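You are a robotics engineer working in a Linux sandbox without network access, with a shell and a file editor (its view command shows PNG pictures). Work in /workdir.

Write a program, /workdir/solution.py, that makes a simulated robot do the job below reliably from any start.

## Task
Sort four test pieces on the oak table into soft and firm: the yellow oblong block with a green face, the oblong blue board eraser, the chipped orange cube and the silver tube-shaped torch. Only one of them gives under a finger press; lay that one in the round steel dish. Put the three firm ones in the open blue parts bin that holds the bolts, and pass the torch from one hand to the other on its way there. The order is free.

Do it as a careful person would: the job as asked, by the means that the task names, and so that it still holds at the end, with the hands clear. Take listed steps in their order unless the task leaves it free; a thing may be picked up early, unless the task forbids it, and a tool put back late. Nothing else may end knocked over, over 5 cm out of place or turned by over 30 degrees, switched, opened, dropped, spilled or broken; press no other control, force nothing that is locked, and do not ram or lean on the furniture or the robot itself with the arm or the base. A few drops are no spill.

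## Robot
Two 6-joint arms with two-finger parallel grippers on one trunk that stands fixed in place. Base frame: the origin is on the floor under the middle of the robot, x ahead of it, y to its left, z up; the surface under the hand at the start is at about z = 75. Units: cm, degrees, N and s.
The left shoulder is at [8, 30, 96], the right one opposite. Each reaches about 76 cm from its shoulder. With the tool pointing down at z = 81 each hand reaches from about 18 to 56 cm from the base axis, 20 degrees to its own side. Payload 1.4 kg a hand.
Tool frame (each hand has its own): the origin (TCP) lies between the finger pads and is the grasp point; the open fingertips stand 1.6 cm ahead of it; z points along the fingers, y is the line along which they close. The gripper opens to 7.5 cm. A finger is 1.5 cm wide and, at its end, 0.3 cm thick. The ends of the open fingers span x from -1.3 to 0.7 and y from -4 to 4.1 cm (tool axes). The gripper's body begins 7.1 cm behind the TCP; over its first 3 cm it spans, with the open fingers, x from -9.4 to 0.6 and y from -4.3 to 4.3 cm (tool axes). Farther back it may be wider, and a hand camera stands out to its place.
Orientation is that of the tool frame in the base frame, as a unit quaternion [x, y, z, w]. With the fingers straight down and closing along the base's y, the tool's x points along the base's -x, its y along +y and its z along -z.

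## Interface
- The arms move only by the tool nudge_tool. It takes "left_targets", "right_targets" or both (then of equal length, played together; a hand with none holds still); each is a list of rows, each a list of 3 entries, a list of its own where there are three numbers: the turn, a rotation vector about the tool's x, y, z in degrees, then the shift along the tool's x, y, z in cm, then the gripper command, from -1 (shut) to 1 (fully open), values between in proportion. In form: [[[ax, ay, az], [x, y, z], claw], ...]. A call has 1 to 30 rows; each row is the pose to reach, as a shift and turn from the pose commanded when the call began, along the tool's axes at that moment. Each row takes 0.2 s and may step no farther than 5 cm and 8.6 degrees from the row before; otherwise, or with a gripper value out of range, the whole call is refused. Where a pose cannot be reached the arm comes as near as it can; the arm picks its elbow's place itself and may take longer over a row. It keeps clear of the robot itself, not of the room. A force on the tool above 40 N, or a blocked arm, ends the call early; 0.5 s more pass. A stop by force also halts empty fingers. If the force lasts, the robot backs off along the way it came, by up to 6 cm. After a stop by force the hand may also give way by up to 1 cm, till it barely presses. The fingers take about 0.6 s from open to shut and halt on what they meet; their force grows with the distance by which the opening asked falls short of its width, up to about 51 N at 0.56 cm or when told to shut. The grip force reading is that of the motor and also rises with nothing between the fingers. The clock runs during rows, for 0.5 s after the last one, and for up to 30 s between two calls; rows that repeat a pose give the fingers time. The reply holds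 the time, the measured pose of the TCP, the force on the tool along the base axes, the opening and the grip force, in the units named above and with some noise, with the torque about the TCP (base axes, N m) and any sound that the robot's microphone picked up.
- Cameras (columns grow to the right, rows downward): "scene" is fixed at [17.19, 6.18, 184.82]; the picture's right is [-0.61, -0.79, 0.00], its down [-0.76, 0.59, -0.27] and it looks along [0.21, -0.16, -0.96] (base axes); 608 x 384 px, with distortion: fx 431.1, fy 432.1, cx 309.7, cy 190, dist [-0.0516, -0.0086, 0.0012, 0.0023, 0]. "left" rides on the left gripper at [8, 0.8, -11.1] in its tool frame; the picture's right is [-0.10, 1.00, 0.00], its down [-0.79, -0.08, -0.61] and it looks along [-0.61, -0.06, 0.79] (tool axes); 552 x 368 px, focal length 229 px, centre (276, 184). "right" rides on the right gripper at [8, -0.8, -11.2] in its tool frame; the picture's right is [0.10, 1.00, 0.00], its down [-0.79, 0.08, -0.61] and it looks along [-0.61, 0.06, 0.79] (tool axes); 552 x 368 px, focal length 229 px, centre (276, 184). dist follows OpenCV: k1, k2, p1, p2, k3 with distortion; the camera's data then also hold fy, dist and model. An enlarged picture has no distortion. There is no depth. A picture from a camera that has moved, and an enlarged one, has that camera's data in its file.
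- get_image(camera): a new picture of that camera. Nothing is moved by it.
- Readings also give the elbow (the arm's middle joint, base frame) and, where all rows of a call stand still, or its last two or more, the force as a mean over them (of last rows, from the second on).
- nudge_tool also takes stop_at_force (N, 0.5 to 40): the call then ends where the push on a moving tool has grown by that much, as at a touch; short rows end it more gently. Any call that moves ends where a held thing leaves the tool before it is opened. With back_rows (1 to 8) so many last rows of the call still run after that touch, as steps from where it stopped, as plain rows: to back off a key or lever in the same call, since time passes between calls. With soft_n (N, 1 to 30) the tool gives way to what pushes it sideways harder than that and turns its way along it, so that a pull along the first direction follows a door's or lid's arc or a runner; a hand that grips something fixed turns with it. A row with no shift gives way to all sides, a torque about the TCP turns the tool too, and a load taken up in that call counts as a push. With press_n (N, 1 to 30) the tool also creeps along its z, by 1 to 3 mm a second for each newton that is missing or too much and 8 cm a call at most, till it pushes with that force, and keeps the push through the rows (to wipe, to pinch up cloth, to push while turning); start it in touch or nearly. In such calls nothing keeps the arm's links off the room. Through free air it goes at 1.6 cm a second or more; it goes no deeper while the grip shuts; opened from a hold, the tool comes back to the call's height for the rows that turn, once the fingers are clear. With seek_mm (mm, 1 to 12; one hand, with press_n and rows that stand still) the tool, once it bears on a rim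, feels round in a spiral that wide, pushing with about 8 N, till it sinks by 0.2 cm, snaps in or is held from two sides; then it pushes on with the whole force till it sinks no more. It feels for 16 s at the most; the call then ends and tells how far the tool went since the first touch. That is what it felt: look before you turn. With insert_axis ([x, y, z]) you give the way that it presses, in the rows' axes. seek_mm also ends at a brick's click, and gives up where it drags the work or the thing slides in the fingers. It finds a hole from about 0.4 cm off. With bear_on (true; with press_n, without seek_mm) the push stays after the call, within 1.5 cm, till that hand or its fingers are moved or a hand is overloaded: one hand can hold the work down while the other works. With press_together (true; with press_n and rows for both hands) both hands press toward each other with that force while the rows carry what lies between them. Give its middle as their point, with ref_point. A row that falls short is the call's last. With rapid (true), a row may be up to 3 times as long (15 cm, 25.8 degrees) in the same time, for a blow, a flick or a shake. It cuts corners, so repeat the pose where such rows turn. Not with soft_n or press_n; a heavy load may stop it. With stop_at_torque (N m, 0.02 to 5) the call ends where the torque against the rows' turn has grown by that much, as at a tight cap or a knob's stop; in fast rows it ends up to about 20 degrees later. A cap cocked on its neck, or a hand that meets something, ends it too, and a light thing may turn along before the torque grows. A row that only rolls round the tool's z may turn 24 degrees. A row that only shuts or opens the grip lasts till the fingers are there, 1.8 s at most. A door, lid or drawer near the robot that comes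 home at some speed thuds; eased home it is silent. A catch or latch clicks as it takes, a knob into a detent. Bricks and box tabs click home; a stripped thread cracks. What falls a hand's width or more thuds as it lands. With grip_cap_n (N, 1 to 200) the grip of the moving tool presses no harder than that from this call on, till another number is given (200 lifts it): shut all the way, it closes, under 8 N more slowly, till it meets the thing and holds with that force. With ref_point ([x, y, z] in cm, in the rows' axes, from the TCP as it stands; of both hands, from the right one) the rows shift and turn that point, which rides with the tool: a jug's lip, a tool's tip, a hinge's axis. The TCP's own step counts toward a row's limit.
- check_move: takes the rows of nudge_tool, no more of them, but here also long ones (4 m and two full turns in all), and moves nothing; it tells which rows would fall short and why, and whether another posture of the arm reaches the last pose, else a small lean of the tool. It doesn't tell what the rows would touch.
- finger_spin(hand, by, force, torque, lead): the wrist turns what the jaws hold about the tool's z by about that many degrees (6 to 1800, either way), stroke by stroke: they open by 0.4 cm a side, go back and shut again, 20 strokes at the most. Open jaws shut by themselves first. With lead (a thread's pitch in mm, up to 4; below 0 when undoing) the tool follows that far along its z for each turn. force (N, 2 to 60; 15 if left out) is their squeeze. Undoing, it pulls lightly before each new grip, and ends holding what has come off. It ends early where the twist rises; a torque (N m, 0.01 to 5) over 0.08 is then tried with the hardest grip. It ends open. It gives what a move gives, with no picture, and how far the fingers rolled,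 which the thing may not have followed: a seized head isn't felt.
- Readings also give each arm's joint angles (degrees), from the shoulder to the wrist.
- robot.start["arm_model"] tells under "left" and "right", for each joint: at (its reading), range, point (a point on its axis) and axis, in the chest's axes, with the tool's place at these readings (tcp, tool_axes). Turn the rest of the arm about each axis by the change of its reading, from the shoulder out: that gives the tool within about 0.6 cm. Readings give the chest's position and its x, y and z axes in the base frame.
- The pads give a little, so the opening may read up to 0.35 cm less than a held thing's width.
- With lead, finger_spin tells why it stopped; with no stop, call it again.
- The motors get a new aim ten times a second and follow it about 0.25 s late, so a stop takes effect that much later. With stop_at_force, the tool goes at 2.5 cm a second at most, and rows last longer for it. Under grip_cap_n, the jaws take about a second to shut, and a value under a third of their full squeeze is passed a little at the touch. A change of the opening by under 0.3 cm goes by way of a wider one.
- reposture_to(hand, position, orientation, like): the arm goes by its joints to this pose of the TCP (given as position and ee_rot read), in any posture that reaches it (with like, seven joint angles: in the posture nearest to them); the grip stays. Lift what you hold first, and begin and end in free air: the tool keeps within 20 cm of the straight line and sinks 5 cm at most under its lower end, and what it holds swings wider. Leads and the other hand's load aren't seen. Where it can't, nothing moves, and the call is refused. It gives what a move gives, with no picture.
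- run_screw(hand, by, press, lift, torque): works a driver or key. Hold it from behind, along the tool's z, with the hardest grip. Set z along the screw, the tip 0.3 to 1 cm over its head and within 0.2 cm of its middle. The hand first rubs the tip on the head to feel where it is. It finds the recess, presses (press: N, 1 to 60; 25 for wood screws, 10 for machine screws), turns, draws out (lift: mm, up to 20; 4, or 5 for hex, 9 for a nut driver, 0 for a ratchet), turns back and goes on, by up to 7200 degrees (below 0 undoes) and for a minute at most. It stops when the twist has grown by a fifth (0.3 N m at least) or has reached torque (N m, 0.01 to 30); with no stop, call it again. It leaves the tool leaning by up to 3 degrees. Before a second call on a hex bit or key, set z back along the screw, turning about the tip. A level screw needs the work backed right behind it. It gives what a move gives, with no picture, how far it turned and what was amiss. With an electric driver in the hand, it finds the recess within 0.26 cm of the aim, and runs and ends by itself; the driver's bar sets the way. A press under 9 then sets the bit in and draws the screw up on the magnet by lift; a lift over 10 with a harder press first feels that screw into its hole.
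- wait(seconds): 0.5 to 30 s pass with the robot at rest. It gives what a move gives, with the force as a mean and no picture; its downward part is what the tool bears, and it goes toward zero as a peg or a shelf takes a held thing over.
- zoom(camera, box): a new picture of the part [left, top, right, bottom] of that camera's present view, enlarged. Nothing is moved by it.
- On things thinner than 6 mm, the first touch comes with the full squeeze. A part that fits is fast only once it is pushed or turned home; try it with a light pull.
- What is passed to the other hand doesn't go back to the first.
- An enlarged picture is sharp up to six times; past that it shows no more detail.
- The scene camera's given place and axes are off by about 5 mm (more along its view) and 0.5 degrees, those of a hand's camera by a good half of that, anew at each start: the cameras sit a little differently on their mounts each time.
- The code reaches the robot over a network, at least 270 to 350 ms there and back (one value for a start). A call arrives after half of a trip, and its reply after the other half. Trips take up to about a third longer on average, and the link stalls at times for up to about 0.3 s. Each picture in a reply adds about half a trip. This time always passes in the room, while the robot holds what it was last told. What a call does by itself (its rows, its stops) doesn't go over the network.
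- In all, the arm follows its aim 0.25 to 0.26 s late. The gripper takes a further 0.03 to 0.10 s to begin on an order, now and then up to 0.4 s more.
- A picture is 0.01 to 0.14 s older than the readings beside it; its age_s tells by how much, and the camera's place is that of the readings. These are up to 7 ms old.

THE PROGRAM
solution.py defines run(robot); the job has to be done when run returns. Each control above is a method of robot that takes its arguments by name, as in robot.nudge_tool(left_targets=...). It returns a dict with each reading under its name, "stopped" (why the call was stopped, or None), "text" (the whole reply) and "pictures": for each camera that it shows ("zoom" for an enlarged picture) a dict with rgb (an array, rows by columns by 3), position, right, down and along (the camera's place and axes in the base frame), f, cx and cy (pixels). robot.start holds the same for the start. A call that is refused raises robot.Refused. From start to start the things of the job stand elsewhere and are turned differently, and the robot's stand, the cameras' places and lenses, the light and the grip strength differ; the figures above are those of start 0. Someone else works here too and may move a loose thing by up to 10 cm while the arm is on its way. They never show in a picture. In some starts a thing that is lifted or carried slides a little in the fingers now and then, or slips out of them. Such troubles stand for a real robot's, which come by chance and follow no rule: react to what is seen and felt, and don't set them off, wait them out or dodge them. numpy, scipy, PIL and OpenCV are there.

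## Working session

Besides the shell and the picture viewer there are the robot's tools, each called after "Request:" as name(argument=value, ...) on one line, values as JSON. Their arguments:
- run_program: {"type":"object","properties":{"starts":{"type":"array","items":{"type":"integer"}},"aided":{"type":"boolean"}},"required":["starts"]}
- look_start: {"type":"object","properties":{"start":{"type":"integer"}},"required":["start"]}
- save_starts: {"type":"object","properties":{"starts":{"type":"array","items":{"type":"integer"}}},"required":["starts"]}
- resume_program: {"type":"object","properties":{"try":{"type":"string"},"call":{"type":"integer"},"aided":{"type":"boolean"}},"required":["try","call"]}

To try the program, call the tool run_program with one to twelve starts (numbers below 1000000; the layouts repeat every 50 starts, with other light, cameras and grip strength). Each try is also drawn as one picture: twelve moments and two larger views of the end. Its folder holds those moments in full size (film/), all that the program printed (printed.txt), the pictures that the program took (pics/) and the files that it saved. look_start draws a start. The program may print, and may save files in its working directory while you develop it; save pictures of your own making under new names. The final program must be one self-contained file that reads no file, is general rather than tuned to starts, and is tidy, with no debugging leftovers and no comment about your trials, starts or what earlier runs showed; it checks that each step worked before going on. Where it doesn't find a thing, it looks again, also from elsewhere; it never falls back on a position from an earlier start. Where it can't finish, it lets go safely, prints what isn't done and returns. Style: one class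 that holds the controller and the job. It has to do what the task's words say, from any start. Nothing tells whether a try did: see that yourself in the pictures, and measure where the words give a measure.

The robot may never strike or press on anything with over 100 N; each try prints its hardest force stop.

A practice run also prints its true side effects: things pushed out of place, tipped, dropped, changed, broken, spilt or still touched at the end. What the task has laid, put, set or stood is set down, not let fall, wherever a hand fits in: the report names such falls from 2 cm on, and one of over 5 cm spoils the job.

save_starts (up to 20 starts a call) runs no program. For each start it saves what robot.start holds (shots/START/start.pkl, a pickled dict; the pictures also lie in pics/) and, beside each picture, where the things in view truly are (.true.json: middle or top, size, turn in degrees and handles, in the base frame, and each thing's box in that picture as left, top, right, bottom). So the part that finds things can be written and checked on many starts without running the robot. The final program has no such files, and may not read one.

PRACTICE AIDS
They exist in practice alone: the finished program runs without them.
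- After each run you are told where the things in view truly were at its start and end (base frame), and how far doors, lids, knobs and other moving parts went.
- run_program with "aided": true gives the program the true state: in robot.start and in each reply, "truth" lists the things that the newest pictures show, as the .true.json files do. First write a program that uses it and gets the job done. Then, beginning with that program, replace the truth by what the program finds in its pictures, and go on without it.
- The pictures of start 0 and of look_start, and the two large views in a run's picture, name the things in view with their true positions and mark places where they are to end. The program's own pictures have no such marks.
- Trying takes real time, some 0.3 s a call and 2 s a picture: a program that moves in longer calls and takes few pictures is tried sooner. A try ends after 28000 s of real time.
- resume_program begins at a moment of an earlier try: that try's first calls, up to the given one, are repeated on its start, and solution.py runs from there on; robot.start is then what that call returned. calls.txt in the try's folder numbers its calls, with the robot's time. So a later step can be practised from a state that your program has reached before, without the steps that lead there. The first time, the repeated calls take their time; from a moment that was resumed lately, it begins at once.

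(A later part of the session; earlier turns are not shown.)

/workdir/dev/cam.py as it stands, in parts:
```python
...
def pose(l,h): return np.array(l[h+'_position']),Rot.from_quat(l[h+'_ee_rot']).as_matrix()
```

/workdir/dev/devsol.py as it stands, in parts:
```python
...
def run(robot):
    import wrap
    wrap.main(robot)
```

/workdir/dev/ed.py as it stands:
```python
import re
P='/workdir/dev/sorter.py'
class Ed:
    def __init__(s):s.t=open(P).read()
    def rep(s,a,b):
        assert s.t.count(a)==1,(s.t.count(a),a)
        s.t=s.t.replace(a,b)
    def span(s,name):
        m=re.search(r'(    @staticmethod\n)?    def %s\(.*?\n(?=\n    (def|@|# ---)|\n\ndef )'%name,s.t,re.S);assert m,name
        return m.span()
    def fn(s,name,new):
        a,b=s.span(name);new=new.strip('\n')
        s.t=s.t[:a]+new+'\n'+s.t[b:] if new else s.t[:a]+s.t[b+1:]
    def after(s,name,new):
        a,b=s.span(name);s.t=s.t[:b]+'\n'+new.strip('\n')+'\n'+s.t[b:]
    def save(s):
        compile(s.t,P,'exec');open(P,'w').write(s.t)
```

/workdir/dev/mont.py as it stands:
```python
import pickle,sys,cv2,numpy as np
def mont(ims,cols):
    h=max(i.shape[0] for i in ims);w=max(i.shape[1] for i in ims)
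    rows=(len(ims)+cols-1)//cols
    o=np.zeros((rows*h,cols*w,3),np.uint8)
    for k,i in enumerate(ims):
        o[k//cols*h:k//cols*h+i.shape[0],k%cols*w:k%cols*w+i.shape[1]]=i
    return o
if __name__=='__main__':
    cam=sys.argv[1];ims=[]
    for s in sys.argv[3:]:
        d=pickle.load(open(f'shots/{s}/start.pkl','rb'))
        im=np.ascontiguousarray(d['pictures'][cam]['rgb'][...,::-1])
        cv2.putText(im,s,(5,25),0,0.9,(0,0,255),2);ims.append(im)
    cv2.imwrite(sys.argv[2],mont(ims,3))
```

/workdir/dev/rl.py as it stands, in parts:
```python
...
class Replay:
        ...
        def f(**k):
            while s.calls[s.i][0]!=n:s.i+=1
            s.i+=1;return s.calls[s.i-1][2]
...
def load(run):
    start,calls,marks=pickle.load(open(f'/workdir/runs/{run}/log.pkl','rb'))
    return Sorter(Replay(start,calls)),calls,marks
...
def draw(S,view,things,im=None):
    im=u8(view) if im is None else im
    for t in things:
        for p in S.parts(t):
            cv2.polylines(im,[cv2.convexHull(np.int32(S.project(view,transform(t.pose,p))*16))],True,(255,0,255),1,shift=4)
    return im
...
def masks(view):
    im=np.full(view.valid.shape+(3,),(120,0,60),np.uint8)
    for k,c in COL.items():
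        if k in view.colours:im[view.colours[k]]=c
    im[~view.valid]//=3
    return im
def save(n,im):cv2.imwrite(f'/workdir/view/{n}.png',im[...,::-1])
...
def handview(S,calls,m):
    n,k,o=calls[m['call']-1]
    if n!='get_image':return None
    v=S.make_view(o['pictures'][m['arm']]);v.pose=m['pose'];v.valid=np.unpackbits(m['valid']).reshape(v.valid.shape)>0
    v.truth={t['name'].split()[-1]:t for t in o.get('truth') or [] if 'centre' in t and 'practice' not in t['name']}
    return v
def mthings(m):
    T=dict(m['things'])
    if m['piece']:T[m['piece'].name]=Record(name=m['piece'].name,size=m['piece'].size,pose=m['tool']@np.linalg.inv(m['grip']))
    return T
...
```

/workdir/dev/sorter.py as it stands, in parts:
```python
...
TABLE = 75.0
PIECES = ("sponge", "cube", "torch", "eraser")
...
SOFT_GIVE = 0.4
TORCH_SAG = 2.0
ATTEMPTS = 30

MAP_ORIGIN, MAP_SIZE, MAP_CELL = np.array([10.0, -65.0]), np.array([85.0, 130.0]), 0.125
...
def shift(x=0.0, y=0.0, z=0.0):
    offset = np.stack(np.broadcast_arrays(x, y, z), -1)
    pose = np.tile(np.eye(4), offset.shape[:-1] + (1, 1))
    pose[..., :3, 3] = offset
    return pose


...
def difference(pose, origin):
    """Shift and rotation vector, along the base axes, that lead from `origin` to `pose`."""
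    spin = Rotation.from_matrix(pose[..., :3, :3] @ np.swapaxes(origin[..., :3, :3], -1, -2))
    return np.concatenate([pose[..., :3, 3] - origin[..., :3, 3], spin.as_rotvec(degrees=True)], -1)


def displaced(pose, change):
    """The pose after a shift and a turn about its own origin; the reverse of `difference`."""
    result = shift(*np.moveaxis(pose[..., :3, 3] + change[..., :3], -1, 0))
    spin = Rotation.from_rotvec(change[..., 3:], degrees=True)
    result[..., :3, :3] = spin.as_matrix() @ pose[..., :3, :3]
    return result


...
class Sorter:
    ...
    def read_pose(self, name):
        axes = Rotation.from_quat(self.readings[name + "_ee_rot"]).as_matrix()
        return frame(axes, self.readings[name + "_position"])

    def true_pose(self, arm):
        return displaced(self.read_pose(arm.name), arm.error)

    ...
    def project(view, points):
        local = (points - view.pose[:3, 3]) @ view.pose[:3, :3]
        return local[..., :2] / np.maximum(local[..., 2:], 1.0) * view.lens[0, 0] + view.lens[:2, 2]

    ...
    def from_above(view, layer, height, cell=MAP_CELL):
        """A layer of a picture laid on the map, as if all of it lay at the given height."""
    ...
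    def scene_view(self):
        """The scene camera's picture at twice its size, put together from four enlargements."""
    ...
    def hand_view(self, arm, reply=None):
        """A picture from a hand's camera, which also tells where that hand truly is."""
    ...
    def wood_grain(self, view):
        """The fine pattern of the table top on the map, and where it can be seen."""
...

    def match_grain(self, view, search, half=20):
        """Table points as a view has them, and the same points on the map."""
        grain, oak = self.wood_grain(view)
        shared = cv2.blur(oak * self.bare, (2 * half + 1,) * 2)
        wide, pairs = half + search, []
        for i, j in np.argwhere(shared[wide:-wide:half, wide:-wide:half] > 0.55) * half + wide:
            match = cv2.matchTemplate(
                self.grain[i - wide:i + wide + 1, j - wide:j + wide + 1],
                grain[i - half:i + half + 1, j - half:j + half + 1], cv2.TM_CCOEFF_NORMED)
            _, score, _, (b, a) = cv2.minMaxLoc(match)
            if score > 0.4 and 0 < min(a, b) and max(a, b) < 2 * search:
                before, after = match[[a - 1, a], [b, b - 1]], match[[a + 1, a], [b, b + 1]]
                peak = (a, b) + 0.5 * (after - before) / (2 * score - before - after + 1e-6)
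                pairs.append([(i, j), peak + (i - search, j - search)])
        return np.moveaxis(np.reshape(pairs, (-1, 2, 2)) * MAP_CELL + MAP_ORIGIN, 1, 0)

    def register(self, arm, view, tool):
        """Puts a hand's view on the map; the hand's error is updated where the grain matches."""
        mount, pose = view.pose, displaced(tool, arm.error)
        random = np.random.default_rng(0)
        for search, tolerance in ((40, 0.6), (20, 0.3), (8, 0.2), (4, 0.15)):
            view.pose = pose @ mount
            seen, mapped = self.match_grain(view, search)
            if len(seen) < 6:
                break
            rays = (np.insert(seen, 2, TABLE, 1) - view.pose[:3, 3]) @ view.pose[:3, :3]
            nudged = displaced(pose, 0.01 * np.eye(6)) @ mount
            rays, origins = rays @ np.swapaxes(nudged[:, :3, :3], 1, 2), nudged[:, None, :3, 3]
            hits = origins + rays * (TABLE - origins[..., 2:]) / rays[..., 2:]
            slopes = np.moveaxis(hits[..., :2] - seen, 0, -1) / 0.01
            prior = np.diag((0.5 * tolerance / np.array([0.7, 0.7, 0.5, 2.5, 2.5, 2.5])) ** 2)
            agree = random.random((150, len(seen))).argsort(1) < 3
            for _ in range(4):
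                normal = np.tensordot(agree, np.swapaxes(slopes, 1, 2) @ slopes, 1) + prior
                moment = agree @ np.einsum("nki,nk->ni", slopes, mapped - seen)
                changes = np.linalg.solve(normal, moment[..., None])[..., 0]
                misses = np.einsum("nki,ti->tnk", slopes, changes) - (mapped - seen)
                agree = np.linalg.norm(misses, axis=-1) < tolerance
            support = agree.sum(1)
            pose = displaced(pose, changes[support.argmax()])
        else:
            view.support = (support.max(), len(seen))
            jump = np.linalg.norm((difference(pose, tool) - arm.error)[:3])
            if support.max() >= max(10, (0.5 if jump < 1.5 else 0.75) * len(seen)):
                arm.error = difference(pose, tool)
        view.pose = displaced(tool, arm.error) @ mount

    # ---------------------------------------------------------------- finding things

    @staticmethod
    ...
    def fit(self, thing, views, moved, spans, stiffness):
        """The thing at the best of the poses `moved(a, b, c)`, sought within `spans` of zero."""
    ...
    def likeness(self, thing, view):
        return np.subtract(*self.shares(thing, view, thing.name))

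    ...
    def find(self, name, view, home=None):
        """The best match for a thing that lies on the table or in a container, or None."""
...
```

```bash
cd /workdir; cat > /tmp/a.py <<'E'
import sys;sys.path.insert(0,'dev')
from rl import *
ims=[]
for run,sel in(('010_start3',(23,56,117,154)),('010_start6',(119,154,160)),('010_start4',(150,)),('010_start11',(105,110,127,130))):
    S,calls,marks=load(run)
    for m in marks:
        if m['call'] in sel:
            v=handview(S,calls,m);T=[t for t in mthings(m).values() if ((t.pose[:3,3]-v.pose[:3,3])@v.pose[:3,2])>3]
            a=draw(S,v,T);cv2.putText(a,run[4:]+' '+str(m['call']),(5,25),0,0.9,(255,0,0),2);ims.append(a)
save('a',cv2.resize(mont(ims,3),None,fx=.9,fy=.9,interpolation=cv2.INTER_AREA))
E
python /tmp/a.py; dev/L 010_start11 88 131 | grep -v "settle.* n 0" | grep -v "glide\|INHAND" | cut -c1-150
```

```text
 88 178.6 travel l [17.41 54.48 99.01] miss [0.3 0.1 -0.1 0.2 0. -0.1] lag [0. 0. 0.] n 1 Fz 2.3
 92 178.6 dish [39.2 -16.38 77.1] -4 14.8 0.44 [39.3, -15.6, 77.1] -158.0 0
 92 178.6 bin [49.75 2.13 79.5] 1 14.0 0.85 [49.9, 3.0, 79.5] -90.0 0
 92 178.6 eraser [24.94 9.44 76.5] 29 5.0 0.78 [25.1, 10.4, 76.5] 28.0 0
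 92 178.6 torch [34.81 30.5 76.94] -66 4.4 0.68 [35.0, 31.5, 77.2] -66.0 0
 92 178.6 sponge [39.06 -16.31 78.] -36 6.6 0.84 dish [39.1, -15.4, 78.0] 
 92 178.6 cube [42.87 2.12 76.8] 4 3.0 0.48 bin [43.2, 2.5, 76.8] 90.0 0
 93 178.6 fit torch [0.09 -0.11 -0. -0. 0. 0.] [0.65]
 93 178.6 plan_relay torch 8.2 left [-3.5 0. 0.2] [-0.17 0. -0.98]
 93 178.6 pick left torch [-3.5 0. 0.2]
 94 192.4 travel l [33.3 33.56 83.96] miss [0.2 0.1 0.4 -0.3 -0.6 0.1] lag [0. 0. 0.] n 1 Fz 2.3
 95 192.4 look l [0.21 -1.46 -0.17 -1.79 4.18 -1.61] [43 55] [5, 6]
 95 192.4 fit torch [0.18 0.26 -0.01 0.03 0. 0.6] [0.68]
 97 195.3 look l [0.48 -1.99 0. 1.01 6.38 -1.25] [23 40] [6, 7]
 97 195.3 fit torch [0.13 0.23 -0.01 0.03 -0. 0.6] [0.67]
 98 197.8 settle l [33.81 33.45 80.76] miss [-0.2 0.1 -0.2 0.6 0.3 -0.1] lag [-0.1 0. -0.2] n 1 Fz 0.0
100 202.8 squeeze l 4 2.98 6.5 [33.81 33.63 76.95] [34.9, 31.5, 77.2] -66.0 0
101 204.7 squeeze l 14 2.96 15.6 [33.82 33.61 76.97] [34.9, 31.5, 77.2] -66.0 0
102 206.3 squeeze l 200 2.92 52.1 [33.82 33.61 76.96] [34.9, 31.5, 77.2] -66.0 0
104 210.1 settle l [33.81 33.45 81.46] miss [-0.3 0.1 -0.3 0.3 1. -0.] lag [0.6 0.1 0.5] n 1 Fz -5.5 [34.5, 31.5, 81.3] -66.0 1
105 210.1 look l [0.9 -1.68 -0.96 0.52 10.72 -0.79] [19 33] [6, 7]
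106 210.1 fit torch [-0.9 0. -1.25 -0. 6.2 -0.] [0.69, 0.72]
106 210.1 hand_over left
108 222.4 travel l [35.04 0.23 88.58] miss [1.1 0.4 0. 2.1 -2.3 0.6] lag [0.6 0.1 0.5] n 2 Fz -1.2 [31.9, 4.2, 88.5] 165.0 52
109 223.9 settle l [35.04 0.23 88.58] miss [0.2 0.1 -0.2 0.2 -1.1 0.4] lag [-0.3 -0.2 0.5] n 1 Fz -0.3 [31.1, 3.9, 88.3] 165.0 54
110 223.9 look l [0.84 -0.6 -0.39 4.38 3.74 -0.39] [16 21] [6, 7]
111 223.9 fit torch [1.64 0. 1.46 -0. -2.5 0.] [0.42, 0.72]
112 231.2 travel l [35.97 2.19 87.95] miss [-0.5 0.2 -0.4 0.4 1.4 -0.3] lag [-0.3 -0.2 0.5] n 1 Fz 0.8 [31.6, 1.8, 86.7] -149.0 59
114 234.2 settle l [35.97 2.19 87.95] miss [-0.1 0. -0.2 0.3 0.5 0.] lag [0.4 -0.5 1.1] n 2 Fz -2.6 [32.0, 1.6, 86.9] -148.0 59
115 234.2 look l [0.36 -0.16 -1.68 2.56 1.28 -1.59] [26 29] [6, 7]
116 234.2 fit torch [-0.61 0. -0.31 0. 0. 0.] [0.42, 0.77]
117 240.7 travel r [30.96 -6.79 88.1] miss [0.3 -0.1 0.1 -0.1 -0.6 -0.7] lag [0. 0. 0.] n 1 Fz 2.3
118 240.7 look r [-0.11 -1. -0.31 -1.1 0.18 -0.86] [33 33] [2, 2]
119 240.7 look l [0.17 -0.2 -1.34 2.61 1.02 -1.31] [48 49] [6, 7]
120 240.7 fit torch [-0.07 -0. -0.11 -0. 0. -0.] [0.4, 0.78]
122 249.7 squeeze r 14 2.92 11.1 [31.27 -0.29 86.58] [32.0, 1.5, 86.9] -148.0 60
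123 251.2 squeeze r 200 2.86 51.9 [31.25 -0.26 86.58] [32.0, 1.5, 86.9] -148.0 60
124 253.6 open_to l 7.5 7.5 0.0 [35.43 2.38 87.36] [32.1, 1.5, 86.9] -149.0 60
126 261.0 travel l [17.41 54.48 99.01] miss [0.1 -0.2 -0.1 -0.1 -0.6 0.1] lag [0. 0. 0.] n 1 Fz -3.5
127 261.0 look r [-0.1 -1.09 -0.12 -0.81 0.89 -0.17] [32 38] [2, 2]
128 261.0 fit torch [-0.42 0. -0.11 0. 0. -0.] [0.24, 0.75]
128 261.0 lay right bin
129 266.9 travel r [48.27 5.14 88.39] miss [-0.5 -0.6 1.2 -1.4 1.4 0.1] lag [0. 0. 2.] n 1 Fz -0.7 [48.9, 5.8, 88.9] -176.0 106
130 266.9 look r [0.35 -1.33 0.24 -0.8 3.94 -0.04] [24 43] [2, 2]
131 266.9 fit torch [-0.03 -0. -0.07 0. -0.6 0.] [0.54, 0.54]
131 266.9 fit bin [0.62 -0.32 0. 0. 0. 1.3] [0.86]
```

View /workdir/view/a.png

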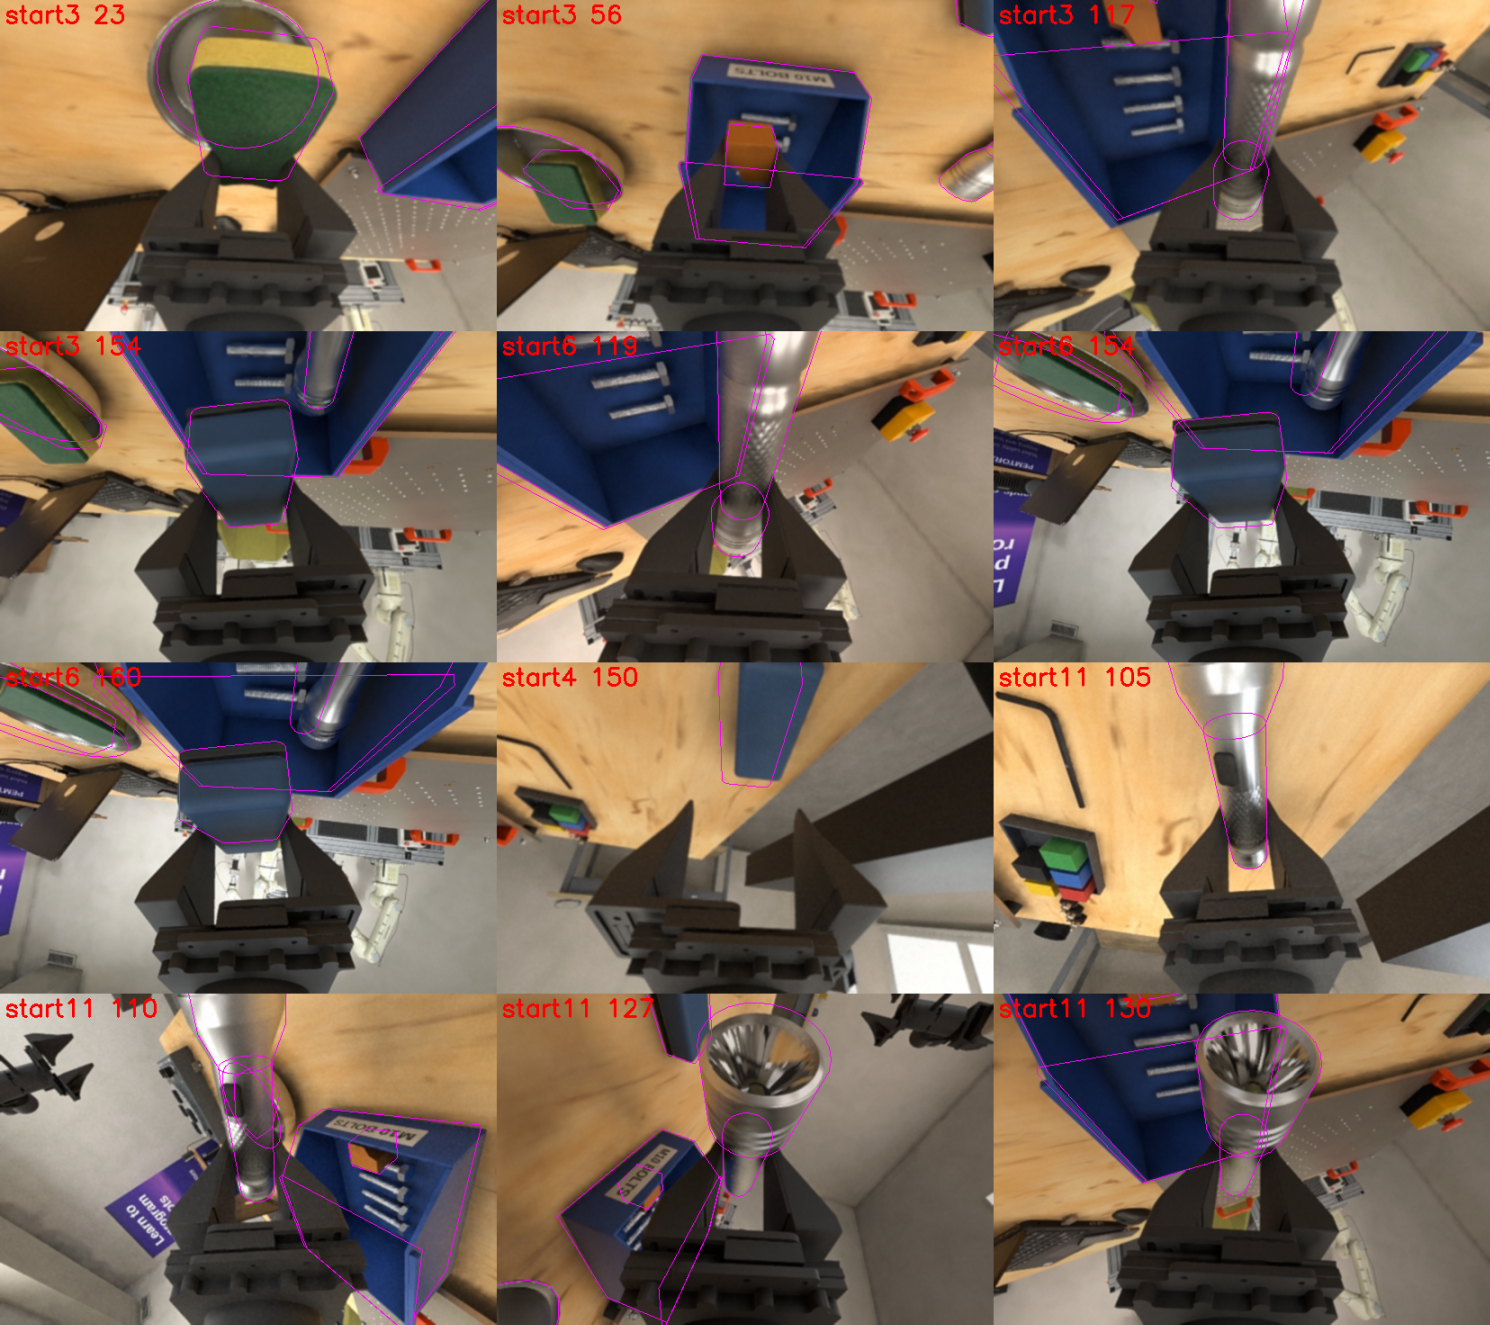

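```bash
cd /workdir; dev/L 010_start4 80 101 | grep -v "settle.* n 0" | cut -c1-170; cat > /tmp/a.py <<'E'
import sys;sys.path.insert(0,'dev')
from rl import *
ims=[]
for s in (0,3,4,5,6,11):
    S,calls,marks=load('010_start%d'%s)
    z=[i for i in range(len(calls)-3) if all(c[0]=='zoom' for c in calls[i:i+4]) and calls[i-1][0]!='zoom']
    S.robot.i=z[-1];v=S.scene_view();b=S.find('bin',v) or marks[-1]['things']['bin']
    T=[S.find(n,v,b) for n in('cube','torch','eraser')]
    print(s,[(t.name,round(S.likeness(t,v),2)) for t in T if t])
    c=S.project(v,b.pose[:3,3]).astype(int);crop=np.s_[c[1]-100:c[1]+100,c[0]-100:c[0]+100]
    ims+= [cv2.resize(i[crop],None,fx=1.6,fy=1.6) for i in(draw(S,v,[t for t in T if t]),masks(v))]
save('a',mont(ims,4))
E
python /tmp/a.py
```

```text
 80 161.8 INHAND l [3.51 -0.08 -0.7] [3.52 -0. -0.5] 2.91
 80 161.8 glide l [43.98 19.74 81.46] miss [-0.8 0.2 -1.6 0.1 2. -0.1] lag [-0.1 0.2 -0.5] n 1 Fz -4.0 [42.5, 22.6, 80.1] 86.0 2
 81 164.5 INHAND l [3.06 0.05 4.05] [3.52 -0. -0.5] 0.0
 81 164.5 STOPPED stopped in row 4 (left hand): the held thing left the tool; the commanded pose is now the measured one
 81 164.5 EXTRA [('stopped in row 4 (left hand)', 'the held thing left the tool; the commanded pose is now the measured one')]
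 81 164.5 PRINT Trying again: the torch has slipped out of the left hand.
 81 164.5 recover
 83 169.1 open_to l 4.5 4.51 0.2 [44.07 19.62 81.63] [43.4, 21.2, 77.2] 87.0 0
 86 177.9 travel l [17.41 54.45 98.99] miss [0.2 0.2 -0.1 -0.1 -0.1 -0.6] lag [0. 0. 0.] n 1 Fz 1.6
 86 177.9 survey
 90 177.9 dish [52.61 -22.75 77.1] 4 14.8 0.42 [52.0, -23.7, 77.1] -81.0 0
 90 177.9 bin [50.81 -1.25 79.5] 0 14.0 0.87 [50.0, -2.0, 79.5] -90.0 0
 90 177.9 eraser [28.63 15.19 76.5] -71 5.0 0.77 [27.5, 14.6, 76.5] 109.0 0
 90 177.9 sponge [52.26 -22.87 78.] 35 6.6 0.67 dish [51.9, -23.8, 78.0] 
 90 177.9 cube [42.5 -0.5 76.8] -1 3.0 0.52 bin [41.9, -1.5, 76.8] -88.0 90
 90 177.9 torch [44.32 21.44 76.94] 88 4.4 0.68 [43.4, 21.2, 77.2] 87.0 0
 91 177.9 fit torch [-0.06 0.06 0. -0. 0. 0.] [0.65]
 91 177.9 plan_relay torch 7.5 left [-3.5 0. 0.2] [-0.17 0. -0.98]
 91 177.9 pick left torch [-3.5 0. 0.2]
 92 197.4 travel l [44.14 17.88 83.96] miss [-0.2 0.3 0.3 0.1 -0.1 0.7] lag [0. 0. 0.] n 1 Fz -0.4
 93 197.4 look l [0.93 0.34 -0.11 -0.21 -2.27 -0.87] [59 67] [4, 3]
 93 197.4 fit torch [0.79 -0.21 -0.04 -0.09 0. -1.8] [0.72]
 94 200.1 glide l [44.27 18.66 80.76] miss [0.1 -0.2 0.6 -0.4 -0.7 0.4] lag [0. 0. 0.] n 1 Fz 3.2
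 95 201.6 settle l [44.27 18.66 80.76] miss [-0.1 -0.1 0. -0.1 -0. -0.2] lag [-0.1 0.2 -0.5] n 1 Fz 0.8
 96 201.6 look l [1.12 0.04 0.2 0.86 -1.18 -0.79] [36 49] [5, 4]
 96 201.6 fit torch [-0.31 -0.08 0.02 0.07 -0. 1.3] [0.74]
 97 204.1 settle l [44.41 18.35 80.76] miss [0.1 0.1 -0.1 0.6 0.5 -0.8] lag [-0. 0.2 -0.5] n 1 Fz 1.1
 98 206.3 glide l [44.41 18.35 76.96] miss [0.2 0. 0. 0.5 0.1 -0.7] lag [-0. 0.2 -0.5] n 1 Fz 2.2
 99 207.8 settle l [44.41 18.35 76.96] miss [0.1 0. -0.2 0.2 0.1 -0.3] lag [-0.2 0.2 -0.5] n 1 Fz 2.5
100 210.7 squeeze l 4 3.0 5.6 [44.25 18.48 76.75] [43.2, 21.2, 77.2] 86.0 0
101 212.6 squeeze l 14 2.97 16.5 [44.25 18.48 76.75] [43.2, 21.2, 77.2] 86.0 0
0 [('cube', np.float64(0.57)), ('torch', np.float64(0.5)), ('eraser', np.float64(0.8))]
3 [('cube', np.float64(0.7)), ('torch', np.float64(0.5)), ('eraser', np.float64(0.79))]
4 [('cube', np.float64(0.52)), ('torch', np.float64(0.46)), ('eraser', np.float64(0.9))]
5 [('cube', np.float64(0.6)), ('torch', np.float64(0.5)), ('eraser', np.float64(0.92))]
6 [('cube', np.float64(0.59)), ('torch', np.float64(0.54)), ('eraser', np.float64(0.77))]
11 [('cube', np.float64(0.47)), ('torch', np.float64(0.4)), ('eraser', np.float64(0.83))]
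```

View /workdir/view/a.png

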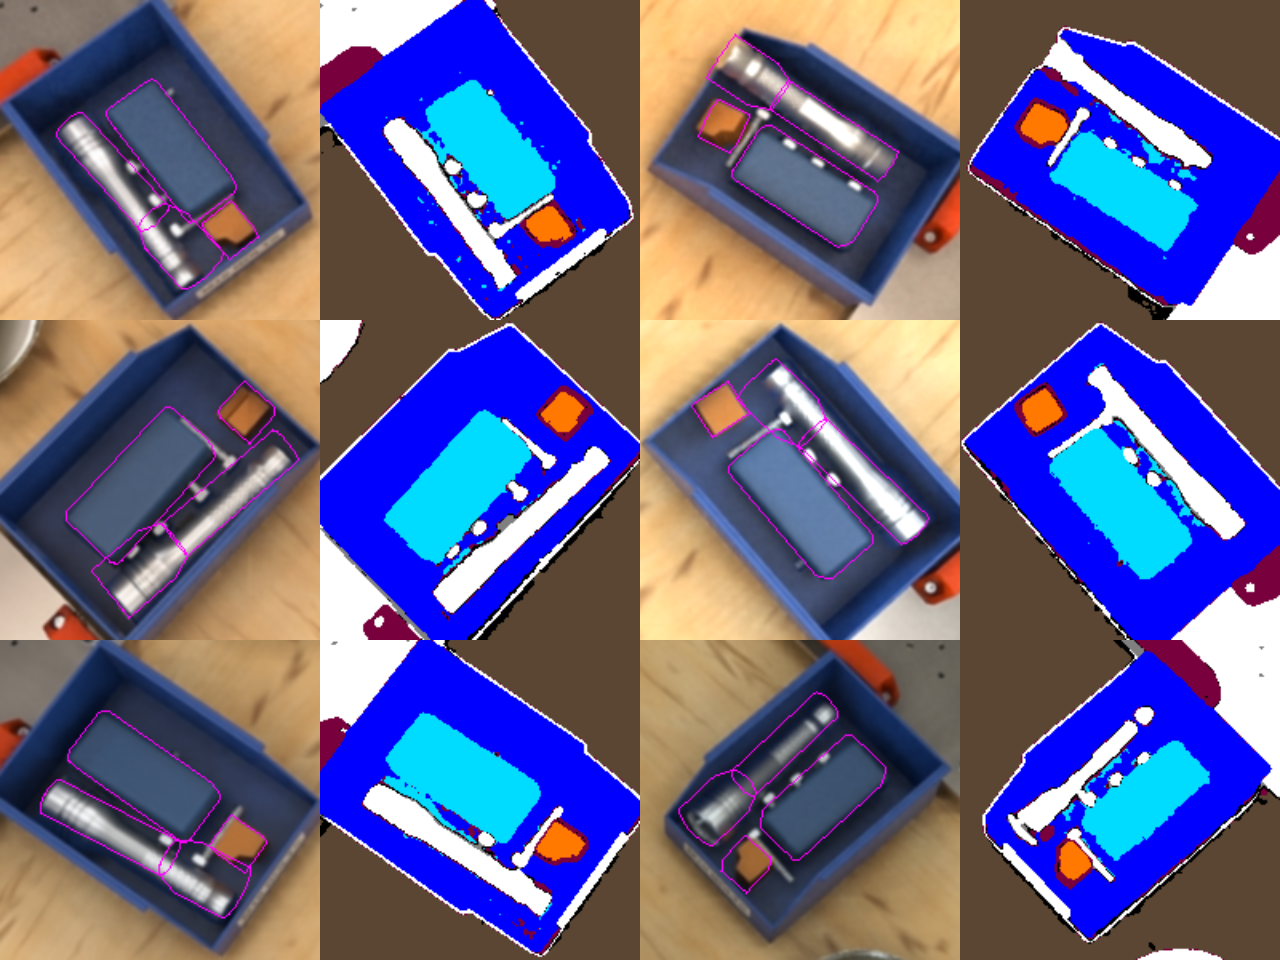

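```bash
cd /workdir; dev/L 010_start11 140 | grep -v "settle\|glide\|INHAND\|travel" | cut -c1-150 | tail -36
```

```text
147 293.9 plan_carry eraser 3.3 left [1.7 0. 0.7] [0. 0. -1.]
147 293.9 pick left eraser [1.7 0. 0.7]
149 308.4 look l [-0.05 0.11 -0.12 1.44 2.18 -2.15] [91 104] [7, 8]
149 308.4 fit eraser [0.23 0.16 0. 0. 0. 0.6] [0.86]
151 311.4 look l [-0.04 0.02 -0.06 1.63 2.21 -2.19] [73 79] [8, 9]
151 311.4 fit eraser [-0. -0.13 0. 0. 0. 0.] [0.87]
154 319.1 squeeze l 4 4.98 7.5 [26.51 10.44 77.07] [25.1, 10.4, 76.5] 29.0 0
155 321.2 squeeze l 14 4.96 15.4 [26.51 10.43 77.07] [25.1, 10.4, 76.5] 29.0 0
156 322.3 squeeze l 200 4.92 52.4 [26.51 10.43 77.06] [25.0, 10.4, 76.5] 29.0 0
159 325.8 look l [0.05 -0.09 -0.18 1.89 2.61 -1.97] [70 76] [8, 9]
160 325.8 fit eraser [0.02 0. -0.69 0. -1.9 -0.] [0.95, 0.75]
160 325.8 lay left bin
162 333.8 look l [-0.65 0.11 -0.64 2.12 2.53 -2.33] [95 103] [8, 9]
163 333.8 fit eraser [-0.01 0. 0.31 -0. 3.8 -0.] [0.92, 0.92]
163 333.8 fit bin [-0.25 0.06 0. 0. 0. -0.6] [0.87]
171 351.1 lower l [52.41 1.61 80.31] miss [-0. -0.1 0. -0.7 -0.2 -0.1] lag [0.3 0.1 0.9] n 8 Fz 7.4 [51.1, 1.9, 79.3] 1.0 20
172 353.4 open_to l 5.9 5.88 0.1 [52.61 1.44 78.83] [51.9, 2.0, 77.9] 0.0 4
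173 356.4 survey
178 361.8 dish [39.2 -16.38 77.1] -4 14.8 0.44 [39.3, -15.6, 77.1] -158.0 0
178 361.8 bin [49.63 2.38 79.5] 1 14.0 0.61 [49.9, 3.2, 79.5] -90.0 0
178 361.8 sponge [39.06 -16.31 78.] -36 6.6 0.84 dish [39.1, -15.4, 78.0] 
178 361.8 cube [42.75 1.88 76.8] -85 3.0 0.47 bin [43.1, 2.4, 76.8] 90.0 0
178 361.8 torch [18.06 21.19 76.94] 94 4.4 0.66 [50.3, 8.0, 77.0] -176.0 166
178 361.8 eraser [52.13 1.94 76.8] 1 5.0 0.83 bin [51.9, 2.0, 77.9] -1.0 4
179 361.8 fit torch [-0.08 -0.25 0. -0.16 0. -3.1] [0.7]
179 361.8 plan_carry torch inf
180 361.8 fit torch [-0.06 0. 0. 0. -0. 0.] [0.7]
180 361.8 plan_carry torch inf
181 361.8 fit torch [0. 0. 0. 0. -0. 0.] [0.7]
181 361.8 plan_carry torch inf
182 361.8 fit torch [0. 0. 0. 0. -0. 0.] [0.7]
182 361.8 plan_carry torch inf
183 361.8 fit torch [0. 0. 0. 0. -0. 0.] [0.7]
183 361.8 plan_carry torch inf
183 361.8 PRINT Not sorted: torch.
183 361.8 real 839
```

```bash
cd /workdir; cp dev/sorter.py dev/sorter_v3.py; cat > dev/t_reg.py <<'E'
# replays the hand pictures of runs through register() and rates the result
import sys,glob,os,copy,importlib;sys.path.insert(0,'/workdir/dev')
import rl
from rl import *
mod=importlib.import_module(sys.argv[1]);rl.Sorter=mod.Sorter
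verbose='-v' in sys.argv
R=[];H=[]
for run in [os.path.basename(d) for p in sys.argv[2:] if p!='-v' for d in sorted(glob.glob('runs/%s'%p))]:
    S,calls,marks=load(run);st=S.robot.start
    z=[i for i in range(len(calls)-3) if all(c[0]=='zoom' for c in calls[i:i+4]) and calls[i-1][0]!='zoom'];cur=None;off=None
    for m in marks:
        j=max(i for i in z if i<m['call'])
        S.things=m['things']
        if j!=cur:cur=j;S.robot.i=j;S.scene=S.scene_view();S.grain,S.bare=S.wood_grain(S.scene)
        n,k,o=calls[m['call']-1];arm=S.arms[m['arm']=='right'];arm.piece=m['piece'];S.soft={p:p=='sponge' for p in PIECES}
        if n!='get_image':S.readings=o=st
        else:S.readings=[c[2] for c in calls[:m['call']] if 'left_position' in c[2]][-1]
        before=arm.error.copy();v=S.hand_view(arm,o);ok=(before!=arm.error).any()
        tr={t['name'].split()[-1]:np.array(t['centre']) for t in o.get('truth') or [] if 'centre' in t and 'practice' not in t['name']}
        if off is None:off=np.mean([t.pose[:3,3]-tr[t.name] for t in S.things.values() if t.name in tr] or [np.zeros(3)],0)*(1,1,0)
        e=None
        if m['caller']=='confirm':
            t=S.things[m['name']];f=S.fit(t,[v],lambda x,y,z:shift(x,y,z)@t.pose,(1,1,1),0.3)
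            if S.likeness(f,v)>0.5:
                e=(f.pose-t.pose)[:3,3];R.append(e)
        elif arm.piece and arm.piece.name in tr:
            e=(np.linalg.inv(S.true_pose(arm))@np.append(tr[arm.piece.name]+off,1))[:3];H.append((run,arm.name,arm.piece.name,e))
        sup=getattr(v,'support',(0,1))
        if verbose or not ok:print(run,m['call'],arm.name[0],m['caller'][:7],'ok ' if ok else 'NO ',arm.error.round(1),np.array(sup),None if e is None else e.round(1))
R=np.array(R);print('lying rms',np.sqrt((R**2).mean(0)),'p90',np.percentile(abs(R),90,axis=0),len(R))
D=np.vstack([(lambda a:a-np.median(a,0))(np.array([h[3] for h in H if h[:3]==key])) for key in {h[:3] for h in H}]);print('held dev mean',abs(D).mean(0),len(D))
E
(python dev/t_reg.py sorter_v3 '010_start[034]' > /tmp/r1.txt & python dev/t_reg.py sorter_v3 '010_start[56]' 010_start11 > /tmp/r2.txt; wait); cat /tmp/r1.txt /tmp/r2.txt
```

```text
010_start3 111 r check_h NO  [ 1.  -0.4 -1.9 -2.6  3.  -1. ] [0 1] [ 5.6 -3.8  0.9]
010_start3 114 r check_h NO  [ 1.  -0.4 -1.9 -2.6  3.  -1. ] [ 7 10] [ 0.8  0.7 -2.6]
010_start3 117 r check_h NO  [ 1.  -0.4 -1.9 -2.6  3.  -1. ] [24 35] [ 2.2 -0.4 -1.3]
010_start4 150 r confirm NO  [ 0.5  0.7 -0.2  0.5 -2.8  4. ] [11 24] [-1.  -0.8 -0.8]
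lying rms [0.32 0.52 0.51] p90 [0.47 0.69 0.72] 26
held dev mean [0.24 0.22 0.22] 35
010_start6 154 l check_h NO  [ 0.1  1.8 -0.3  2.4  1.2  2.6] [0 1] [ 0.9 -1.  -0.1]
010_start6 157 l check_h NO  [ 0.1  1.8 -0.3  2.4  1.2  2.6] [0 1] [ 1.1 -0.9 -0.1]
010_start6 160 l check_h NO  [ 0.1  1.8 -0.3  2.4  1.2  2.6] [0 1] [ 0.9 -0.6 -0. ]
010_start11 6 l survey NO  [0. 0. 0. 0. 0. 0.] [167 251] None
lying rms [0.21 0.28 0.46] p90 [0.32 0.45 0.66] 25
held dev mean [0.14 0.16 0.08] 40
```

```bash
cd /workdir; python - <<'E'
import sys;sys.path.insert(0,'dev')
from ed import *
e=Ed()
e.fn('match_grain','''
    def match_grain(self, view, search, half=20):
        """Table points in a view, their offsets on the map, and how sure each is along x and y."""
        grain, oak = self.wood_grain(view)
        shared = cv2.blur(oak * self.bare, (2 * half + 1,) * 2)
        wide, matches = half + search, []
        pitch = int(np.clip(np.sqrt((shared > 0.5).sum() / 120), 10, 30))
        remote = (np.mgrid[-search:search + 1, -search:search + 1] ** 2).sum(0) / search**2
        for i, j in np.argwhere(shared[wide:-wide:pitch, wide:-wide:pitch] > 0.5) * pitch + wide:
            match = cv2.matchTemplate(
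                self.grain[i - wide:i + wide + 1, j - wide:j + wide + 1],
                grain[i - half:i + half + 1, j - half:j + half + 1], cv2.TM_CCOEFF_NORMED)
            _, score, _, (b, a) = cv2.minMaxLoc(match - 0.04 * remote)
            if score > 0.4 and 1 < min(a, b) and max(a, b) < 2 * search - 1:
                slope = np.array(np.gradient(match[a - 2:a + 3, b - 2:b + 3]))
                bends, axes = np.linalg.eigh(-np.array(np.gradient(slope, axis=(1, 2)))[..., 2, 2])
                bends = np.maximum(bends, 0.03 * abs(bends[1]) + 1e-6)
                peak = (a, b) + np.clip(axes @ (slope[:, 2, 2] @ axes / bends), -1, 1)
                matches.append([MAP_ORIGIN + MAP_CELL * np.array([i, j]), MAP_CELL * (peak - search),
                                *(axes * np.sqrt(bends / bends[1])).T])
        matches = np.reshape(matches, (-1, 4, 2))
        return matches[:, 0], matches[:, 1], matches[:, 2:]
''')
e.fn('register','''
    def register(self, arm, view, tool):
        """Puts a hand's view on the map; the hand's error is updated where the grain matches."""
        mount, expected = view.pose, displaced(tool, arm.error)
        pose, random = expected, np.random.default_rng(0)
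        for search, tolerance in ((40, 0.45), (20, 0.25), (9, 0.15), (6, 0.12)):
            view.pose = pose @ mount
            seen, offsets, weights = self.match_grain(view, search)
            if len(seen) < 10:
                break
            rays = (np.insert(seen, 2, TABLE, 1) - view.pose[:3, 3]) @ view.pose[:3, :3]
            nudged = displaced(pose, 0.01 * np.eye(6)) @ mount
            rays, origins = rays @ np.swapaxes(nudged[:, :3, :3], 1, 2), nudged[:, None, :3, 3]
            hits = origins + rays * (TABLE - origins[..., 2:]) / rays[..., 2:]
            slopes = weights @ np.moveaxis(hits[..., :2] - seen, 0, -1) / 0.01
            offsets = np.einsum("nkl,nl->nk", weights, offsets)
            prior = np.diag((0.2 / np.array(HAND_DRIFT)) ** 2)
            agree = 4 * (random.random((200, len(seen))).argsort(1) < 4)
            for _ in range(5):
                normal = np.tensordot(agree, np.swapaxes(slopes, 1, 2) @ slopes, 1) + prior
                moment = agree @ np.einsum("nki,nk->ni", slopes, offsets) + prior @ difference(expected, pose)
                changes = np.linalg.solve(normal, moment[..., None])[..., 0]
                misses = np.einsum("nki,ti->tnk", slopes, changes) - offsets
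                agree = np.linalg.norm(misses, axis=-1) < tolerance
            support = agree.sum(1)
            pose = displaced(pose, changes[support.argmax()])
        else:
            view.support = (support.max(), len(seen))
            jump = np.linalg.norm(difference(pose, expected)[:3])
            if support.max() >= max(20, (0.5 if jump < 2.5 else 0.75) * len(seen)):
                arm.error = difference(pose, tool)
        view.pose = displaced(tool, arm.error) @ mount
''')
e.rep("TORCH_SAG = 2.0\n","TORCH_SAG = 2.0\nHAND_DRIFT = (0.7, 0.7, 0.6, 2.0, 2.0, 2.0)  # how much a hand's error may change between looks\n")
e.save()
E
(python dev/t_reg.py sorter '010_start[034]' > /tmp/r1.txt & python dev/t_reg.py sorter '010_start[56]' 010_start11 -v > /tmp/r2.txt; wait); cat /tmp/r1.txt; grep -v "start5" /tmp/r2.txt | cut -c10- | sed 's/  */ /g'
```

```text
010_start3 23 r check_h NO  [-0.2 -1.1 -0.3 -3.2  2.6  0.3] [14 21] [5.2 0.8 2. ]
010_start3 111 r check_h NO  [ 0.9 -0.5 -1.7 -2.3  3.1 -0.6] [ 7 15] [ 5.6 -3.7  1.2]
010_start3 114 r check_h NO  [ 0.9 -0.5 -1.7 -2.3  3.1 -0.6] [ 3 13] [ 0.7  0.8 -2.3]
lying rms [0.29 0.5  0.55] p90 [0.5  0.38 0.8 ] 26
held dev mean [0.31 0.24 0.22] 35
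6 6 l survey ok [-0.8 1.1 0.1 0.3 -0.9 2.8] [ 86 104] None
6 6 r survey ok [-0.5 1. -0.3 2.2 -1.5 0.6] [ 88 111] None
6 9 r confirm ok [-0.2 0.9 -0.3 2.1 0.3 0.3] [111 120] [ 0.1 -0.2 -0.4]
6 12 r confirm ok [-0.2 0.9 -0.1 2. 0.3 0.5] [117 119] [ 0.2 -0.3 -0.2]
6 20 r check_h ok [-0.2 1.1 -0.1 2.2 0.6 0.7] [119 121] [-0.5 0. 1.5]
6 23 r check_h ok [-0.1 0.4 0.3 1.4 -1.1 2. ] [106 112] [-0.6 0.3 1.5]
6 26 r check_h ok [-0.2 0.4 0.2 0.9 -1.1 1.4] [120 133] [-0.5 0. 1.3]
6 44 r confirm ok [-0.3 0.9 0. 1.8 0.7 0.6] [119 124] [ 0.1 -0.1 -0.2]
6 47 r confirm ok [-0.3 1. -0.1 1.3 0.5 0.5] [126 128] [ 0.4 -0.3 -0.5]
6 55 r check_h ok [-0.4 1.1 -0.1 1.6 0.8 0.7] [124 128] [0.2 0.1 0.5]
6 58 r check_h ok [-0.1 0.8 -0.1 0.9 0.5 1. ] [ 95 109] [ 0.3 -0.1 0.4]
6 76 l confirm ok [-0.4 1.5 0.2 -0.1 0.6 3. ] [ 95 110] None
6 86 l confirm ok [-0.3 1.6 0.1 -0.8 0.1 2.7] [100 112] [ 1. 0.1 -0.3]
6 88 l confirm ok [-0.2 1.4 0.1 -0.1 0.4 3.3] [ 98 110] [ 0.9 0. -0.4]
6 96 l check_h ok [-0.3 1.4 0.1 -0.5 0.2 2.9] [106 116] [-4. -0.3 1.5]
6 100 l check_h ok [-0.1 1.6 -0.2 1. 3.1 0.5] [125 132] [-3.9 -0.1 1.7]
6 103 r hand_ov ok [-0.4 0.3 0.5 0.3 -0.4 2.9] [126 135] None
6 105 l check_h ok [-0.2 1.6 0.1 1.8 3.6 1. ] [117 117] [-4. 0.2 1.8]
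6 116 r check_h ok [-0.5 0.5 0.2 -0.3 -1. 2.3] [120 123] [1. 0.2 0.3]
6 119 r check_h ok [-0.5 0.9 -0.1 0.4 -0.7 1.5] [88 91] [ 1. -0.1 0.2]
6 140 l confirm ok [ 0.1 2. -0.2 2.2 1.2 2.9] [115 116] [-0.1 -0. -0.4]
6 142 l confirm ok [ 0. 1.8 -0.2 2.5 0.6 2.9] [129 131] [-0.4 -0.6 -0.6]
6 150 l check_h ok [ 0.1 1.8 -0.3 2.6 1.2 2.5] [118 119] [0.4 0. 0.1]
6 154 l check_h NO [ 0.1 1.8 -0.3 2.6 1.2 2.5] [0 1] [ 0.9 -0.9 -0.1]
6 157 l check_h NO [ 0.1 1.8 -0.3 2.6 1.2 2.5] [19 19] [ 1.1 -0.9 -0.1]
6 160 l check_h NO [ 0.1 1.8 -0.3 2.6 1.2 2.5] [0 1] [ 1. -0.6 0. ]
11 6 l survey ok [ 0.1 -1.1 0.3 0.2 3.6 -2.2] [107 120] None
11 6 r survey ok [ 0.2 -0.8 -0.4 -0.5 -0.4 -0.6] [123 139] None
11 9 r confirm ok [-0.1 -0.8 -0.2 0.2 -0.2 -0.5] [109 118] [ 0.4 0.1 -0.6]
11 11 r confirm ok [ 0. -1. -0.1 0.9 -0. -0.2] [101 119] [ 0.3 -0.1 -0.6]
11 18 r check_h ok [-0. -0.9 -0.1 0.6 -0.1 -0. ] [ 99 120] [0.4 0. 1. ]
11 21 r check_h ok [-0.1 -1. -0.1 -0.6 -0.1 -0.7] [105 115] [0.4 0. 0.9]
11 25 r check_h ok [-0.3 -0.5 -1.2 -0.5 -2. -0.7] [77 93] [-0.2 0.1 -0.1]
11 28 r check_h ok [-0.1 -0.8 -0.2 -0.1 0. -0.8] [ 99 109] [ 0.3 -0.1 0.8]
11 46 l confirm ok [ 0.5 0.4 -0. 1.9 1.2 -2.2] [118 125] [ 0.1 0. -0.4]
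11 48 l confirm ok [ 0.6 0.4 0.1 2.1 1.2 -2.1] [109 118] None
11 58 l confirm ok [ 0.9 0.4 -0.1 2.4 2. -1.9] [109 118] [ 0.1 -0.1 -0.2]
11 61 l confirm ok [ 0.7 0.5 -0.1 2.4 1.2 -2.1] [118 122] [ 0.1 -0.1 -0.4]
11 71 l check_h ok [ 0.6 0.5 -0.2 2.3 1.2 -2.2] [124 126] [-0.1 -0.1 0.4]
11 74 l check_h ok [-0.2 -0.1 -0.1 1.5 2. -2.4] [114 121] [-0.3 -0. 0.4]
11 95 l confirm ok [ 0.1 -1.7 -0.1 -1.1 3.4 -1.8] [79 94] [ 0.1 0.3 -0.9]
11 97 l confirm ok [ 0.6 -1.9 -0.2 0.9 6.9 -1.2] [41 71] [ 0.4 -0.1 -0.1]
11 105 l check_h NO [ 0.6 -1.9 -0.2 0.9 6.9 -1.2] [38 89] [ 3. 0.6 -0.7]
11 110 l check_h ok [ 1.1 -0.5 -0.3 4.1 4.6 -0.4] [90 92] [ 4.7 0.5 -0.4]
11 115 l check_h ok [ 0.4 -0.4 -1.4 3.3 2.1 -1. ] [90 92] [ 3.8 -0. -0.7]
11 118 r hand_ov ok [-0.1 -0.8 -0.3 -0.4 0.3 -0.2] [124 124] None
11 119 l check_h ok [ 0.3 -0.3 -1.4 2.9 1.2 -1.1] [101 102] [ 3.9 -0.2 -0.6]
11 127 r check_h ok [-0. -0.9 -0.4 -0.8 0.4 -0.3] [114 115] [-0.7 0.4 0.8]
11 130 r check_h ok [ 0. -1. 0.1 -1. 2.6 -0.5] [110 118] [-0.4 0.1 1.2]
11 149 l confirm ok [-0.1 -0. -0.2 1.7 2. -2.1] [110 118] [ 0.2 0.1 -0.8]
11 151 l confirm ok [-0. 0. -0.1 1.6 2.2 -2.2] [108 114] [ 0.1 -0.1 -0.8]
11 159 l check_h ok [-0.1 -0. -0.1 1.7 2.2 -2.1] [118 120] [1.8 0.1 0.5]
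11 162 l check_h ok [-0.6 0.1 -0.7 2.1 2.5 -2.4] [127 129] [ 1.7 -0.3 0.5]
 [0.34 0.28 0.5 ] p90 [0.44 0.38 0.73] 25
mean [0.11 0.13 0.09] 40
```

```bash
cd /workdir; cat > /tmp/a.py <<'E'
import sys,glob;sys.path.insert(0,'dev')
from rl import *
c=Counter()
for f in glob.glob('shots/*/start.pkl'):
    d=pickle.load(open(f,'rb'))
    for k,p in d['pictures'].items():c[k,'dist' in p,p['rgb'].shape]+=1
print(c)
S,calls,marks=load('010_start11')
z=[i for i in range(len(calls)-3) if all(c[0]=='zoom' for c in calls[i:i+4]) and calls[i-1][0]!='zoom']
S.robot.i=max(i for i in z if i<105);S.scene=S.scene_view();S.grain,S.bare=S.wood_grain(S.scene)
m=[m for m in marks if m['call']==105][0];v=handview(S,calls,m)
S.readings=[c[2] for c in calls[:105] if 'left_position' in c[2]][-1]
v.pose=displaced(S.read_pose('left'),np.array([0.1,-1.7,-0.1,-1.1,3.4,-1.8]))@np.linalg.inv(m['tool'])@m['pose']
seen,off,w=S.match_grain(v,12)
def top(v):return np.dstack([S.from_above(v,v.rgb[...,i],75) for i in range(3)])
ims=[]
for im in(top(S.scene),top(v),np.dstack([128+S.grain*2000]*3),np.dstack([128+S.wood_grain(v)[0]*2000]*3)):
    im=cv2.resize(np.uint8(np.clip(im,0,255)),None,fx=2,fy=2)
    if len(ims)==1:
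        for s,o in zip(seen,off):
            a=((s-MAP_ORIGIN)*16)[::-1];cv2.arrowedLine(im,tuple(a.astype(int)),tuple((a+32*o[::-1]).astype(int)),(255,0,0),1)
    ims.append(im[120:760,1280:2040])
save('a',mont(ims,2))
E
python /tmp/a.py
```

```text
Counter({('scene', True, (384, 608, 3)): 40, ('right', False, (368, 552, 3)): 40, ('left', False, (368, 552, 3)): 40})
```

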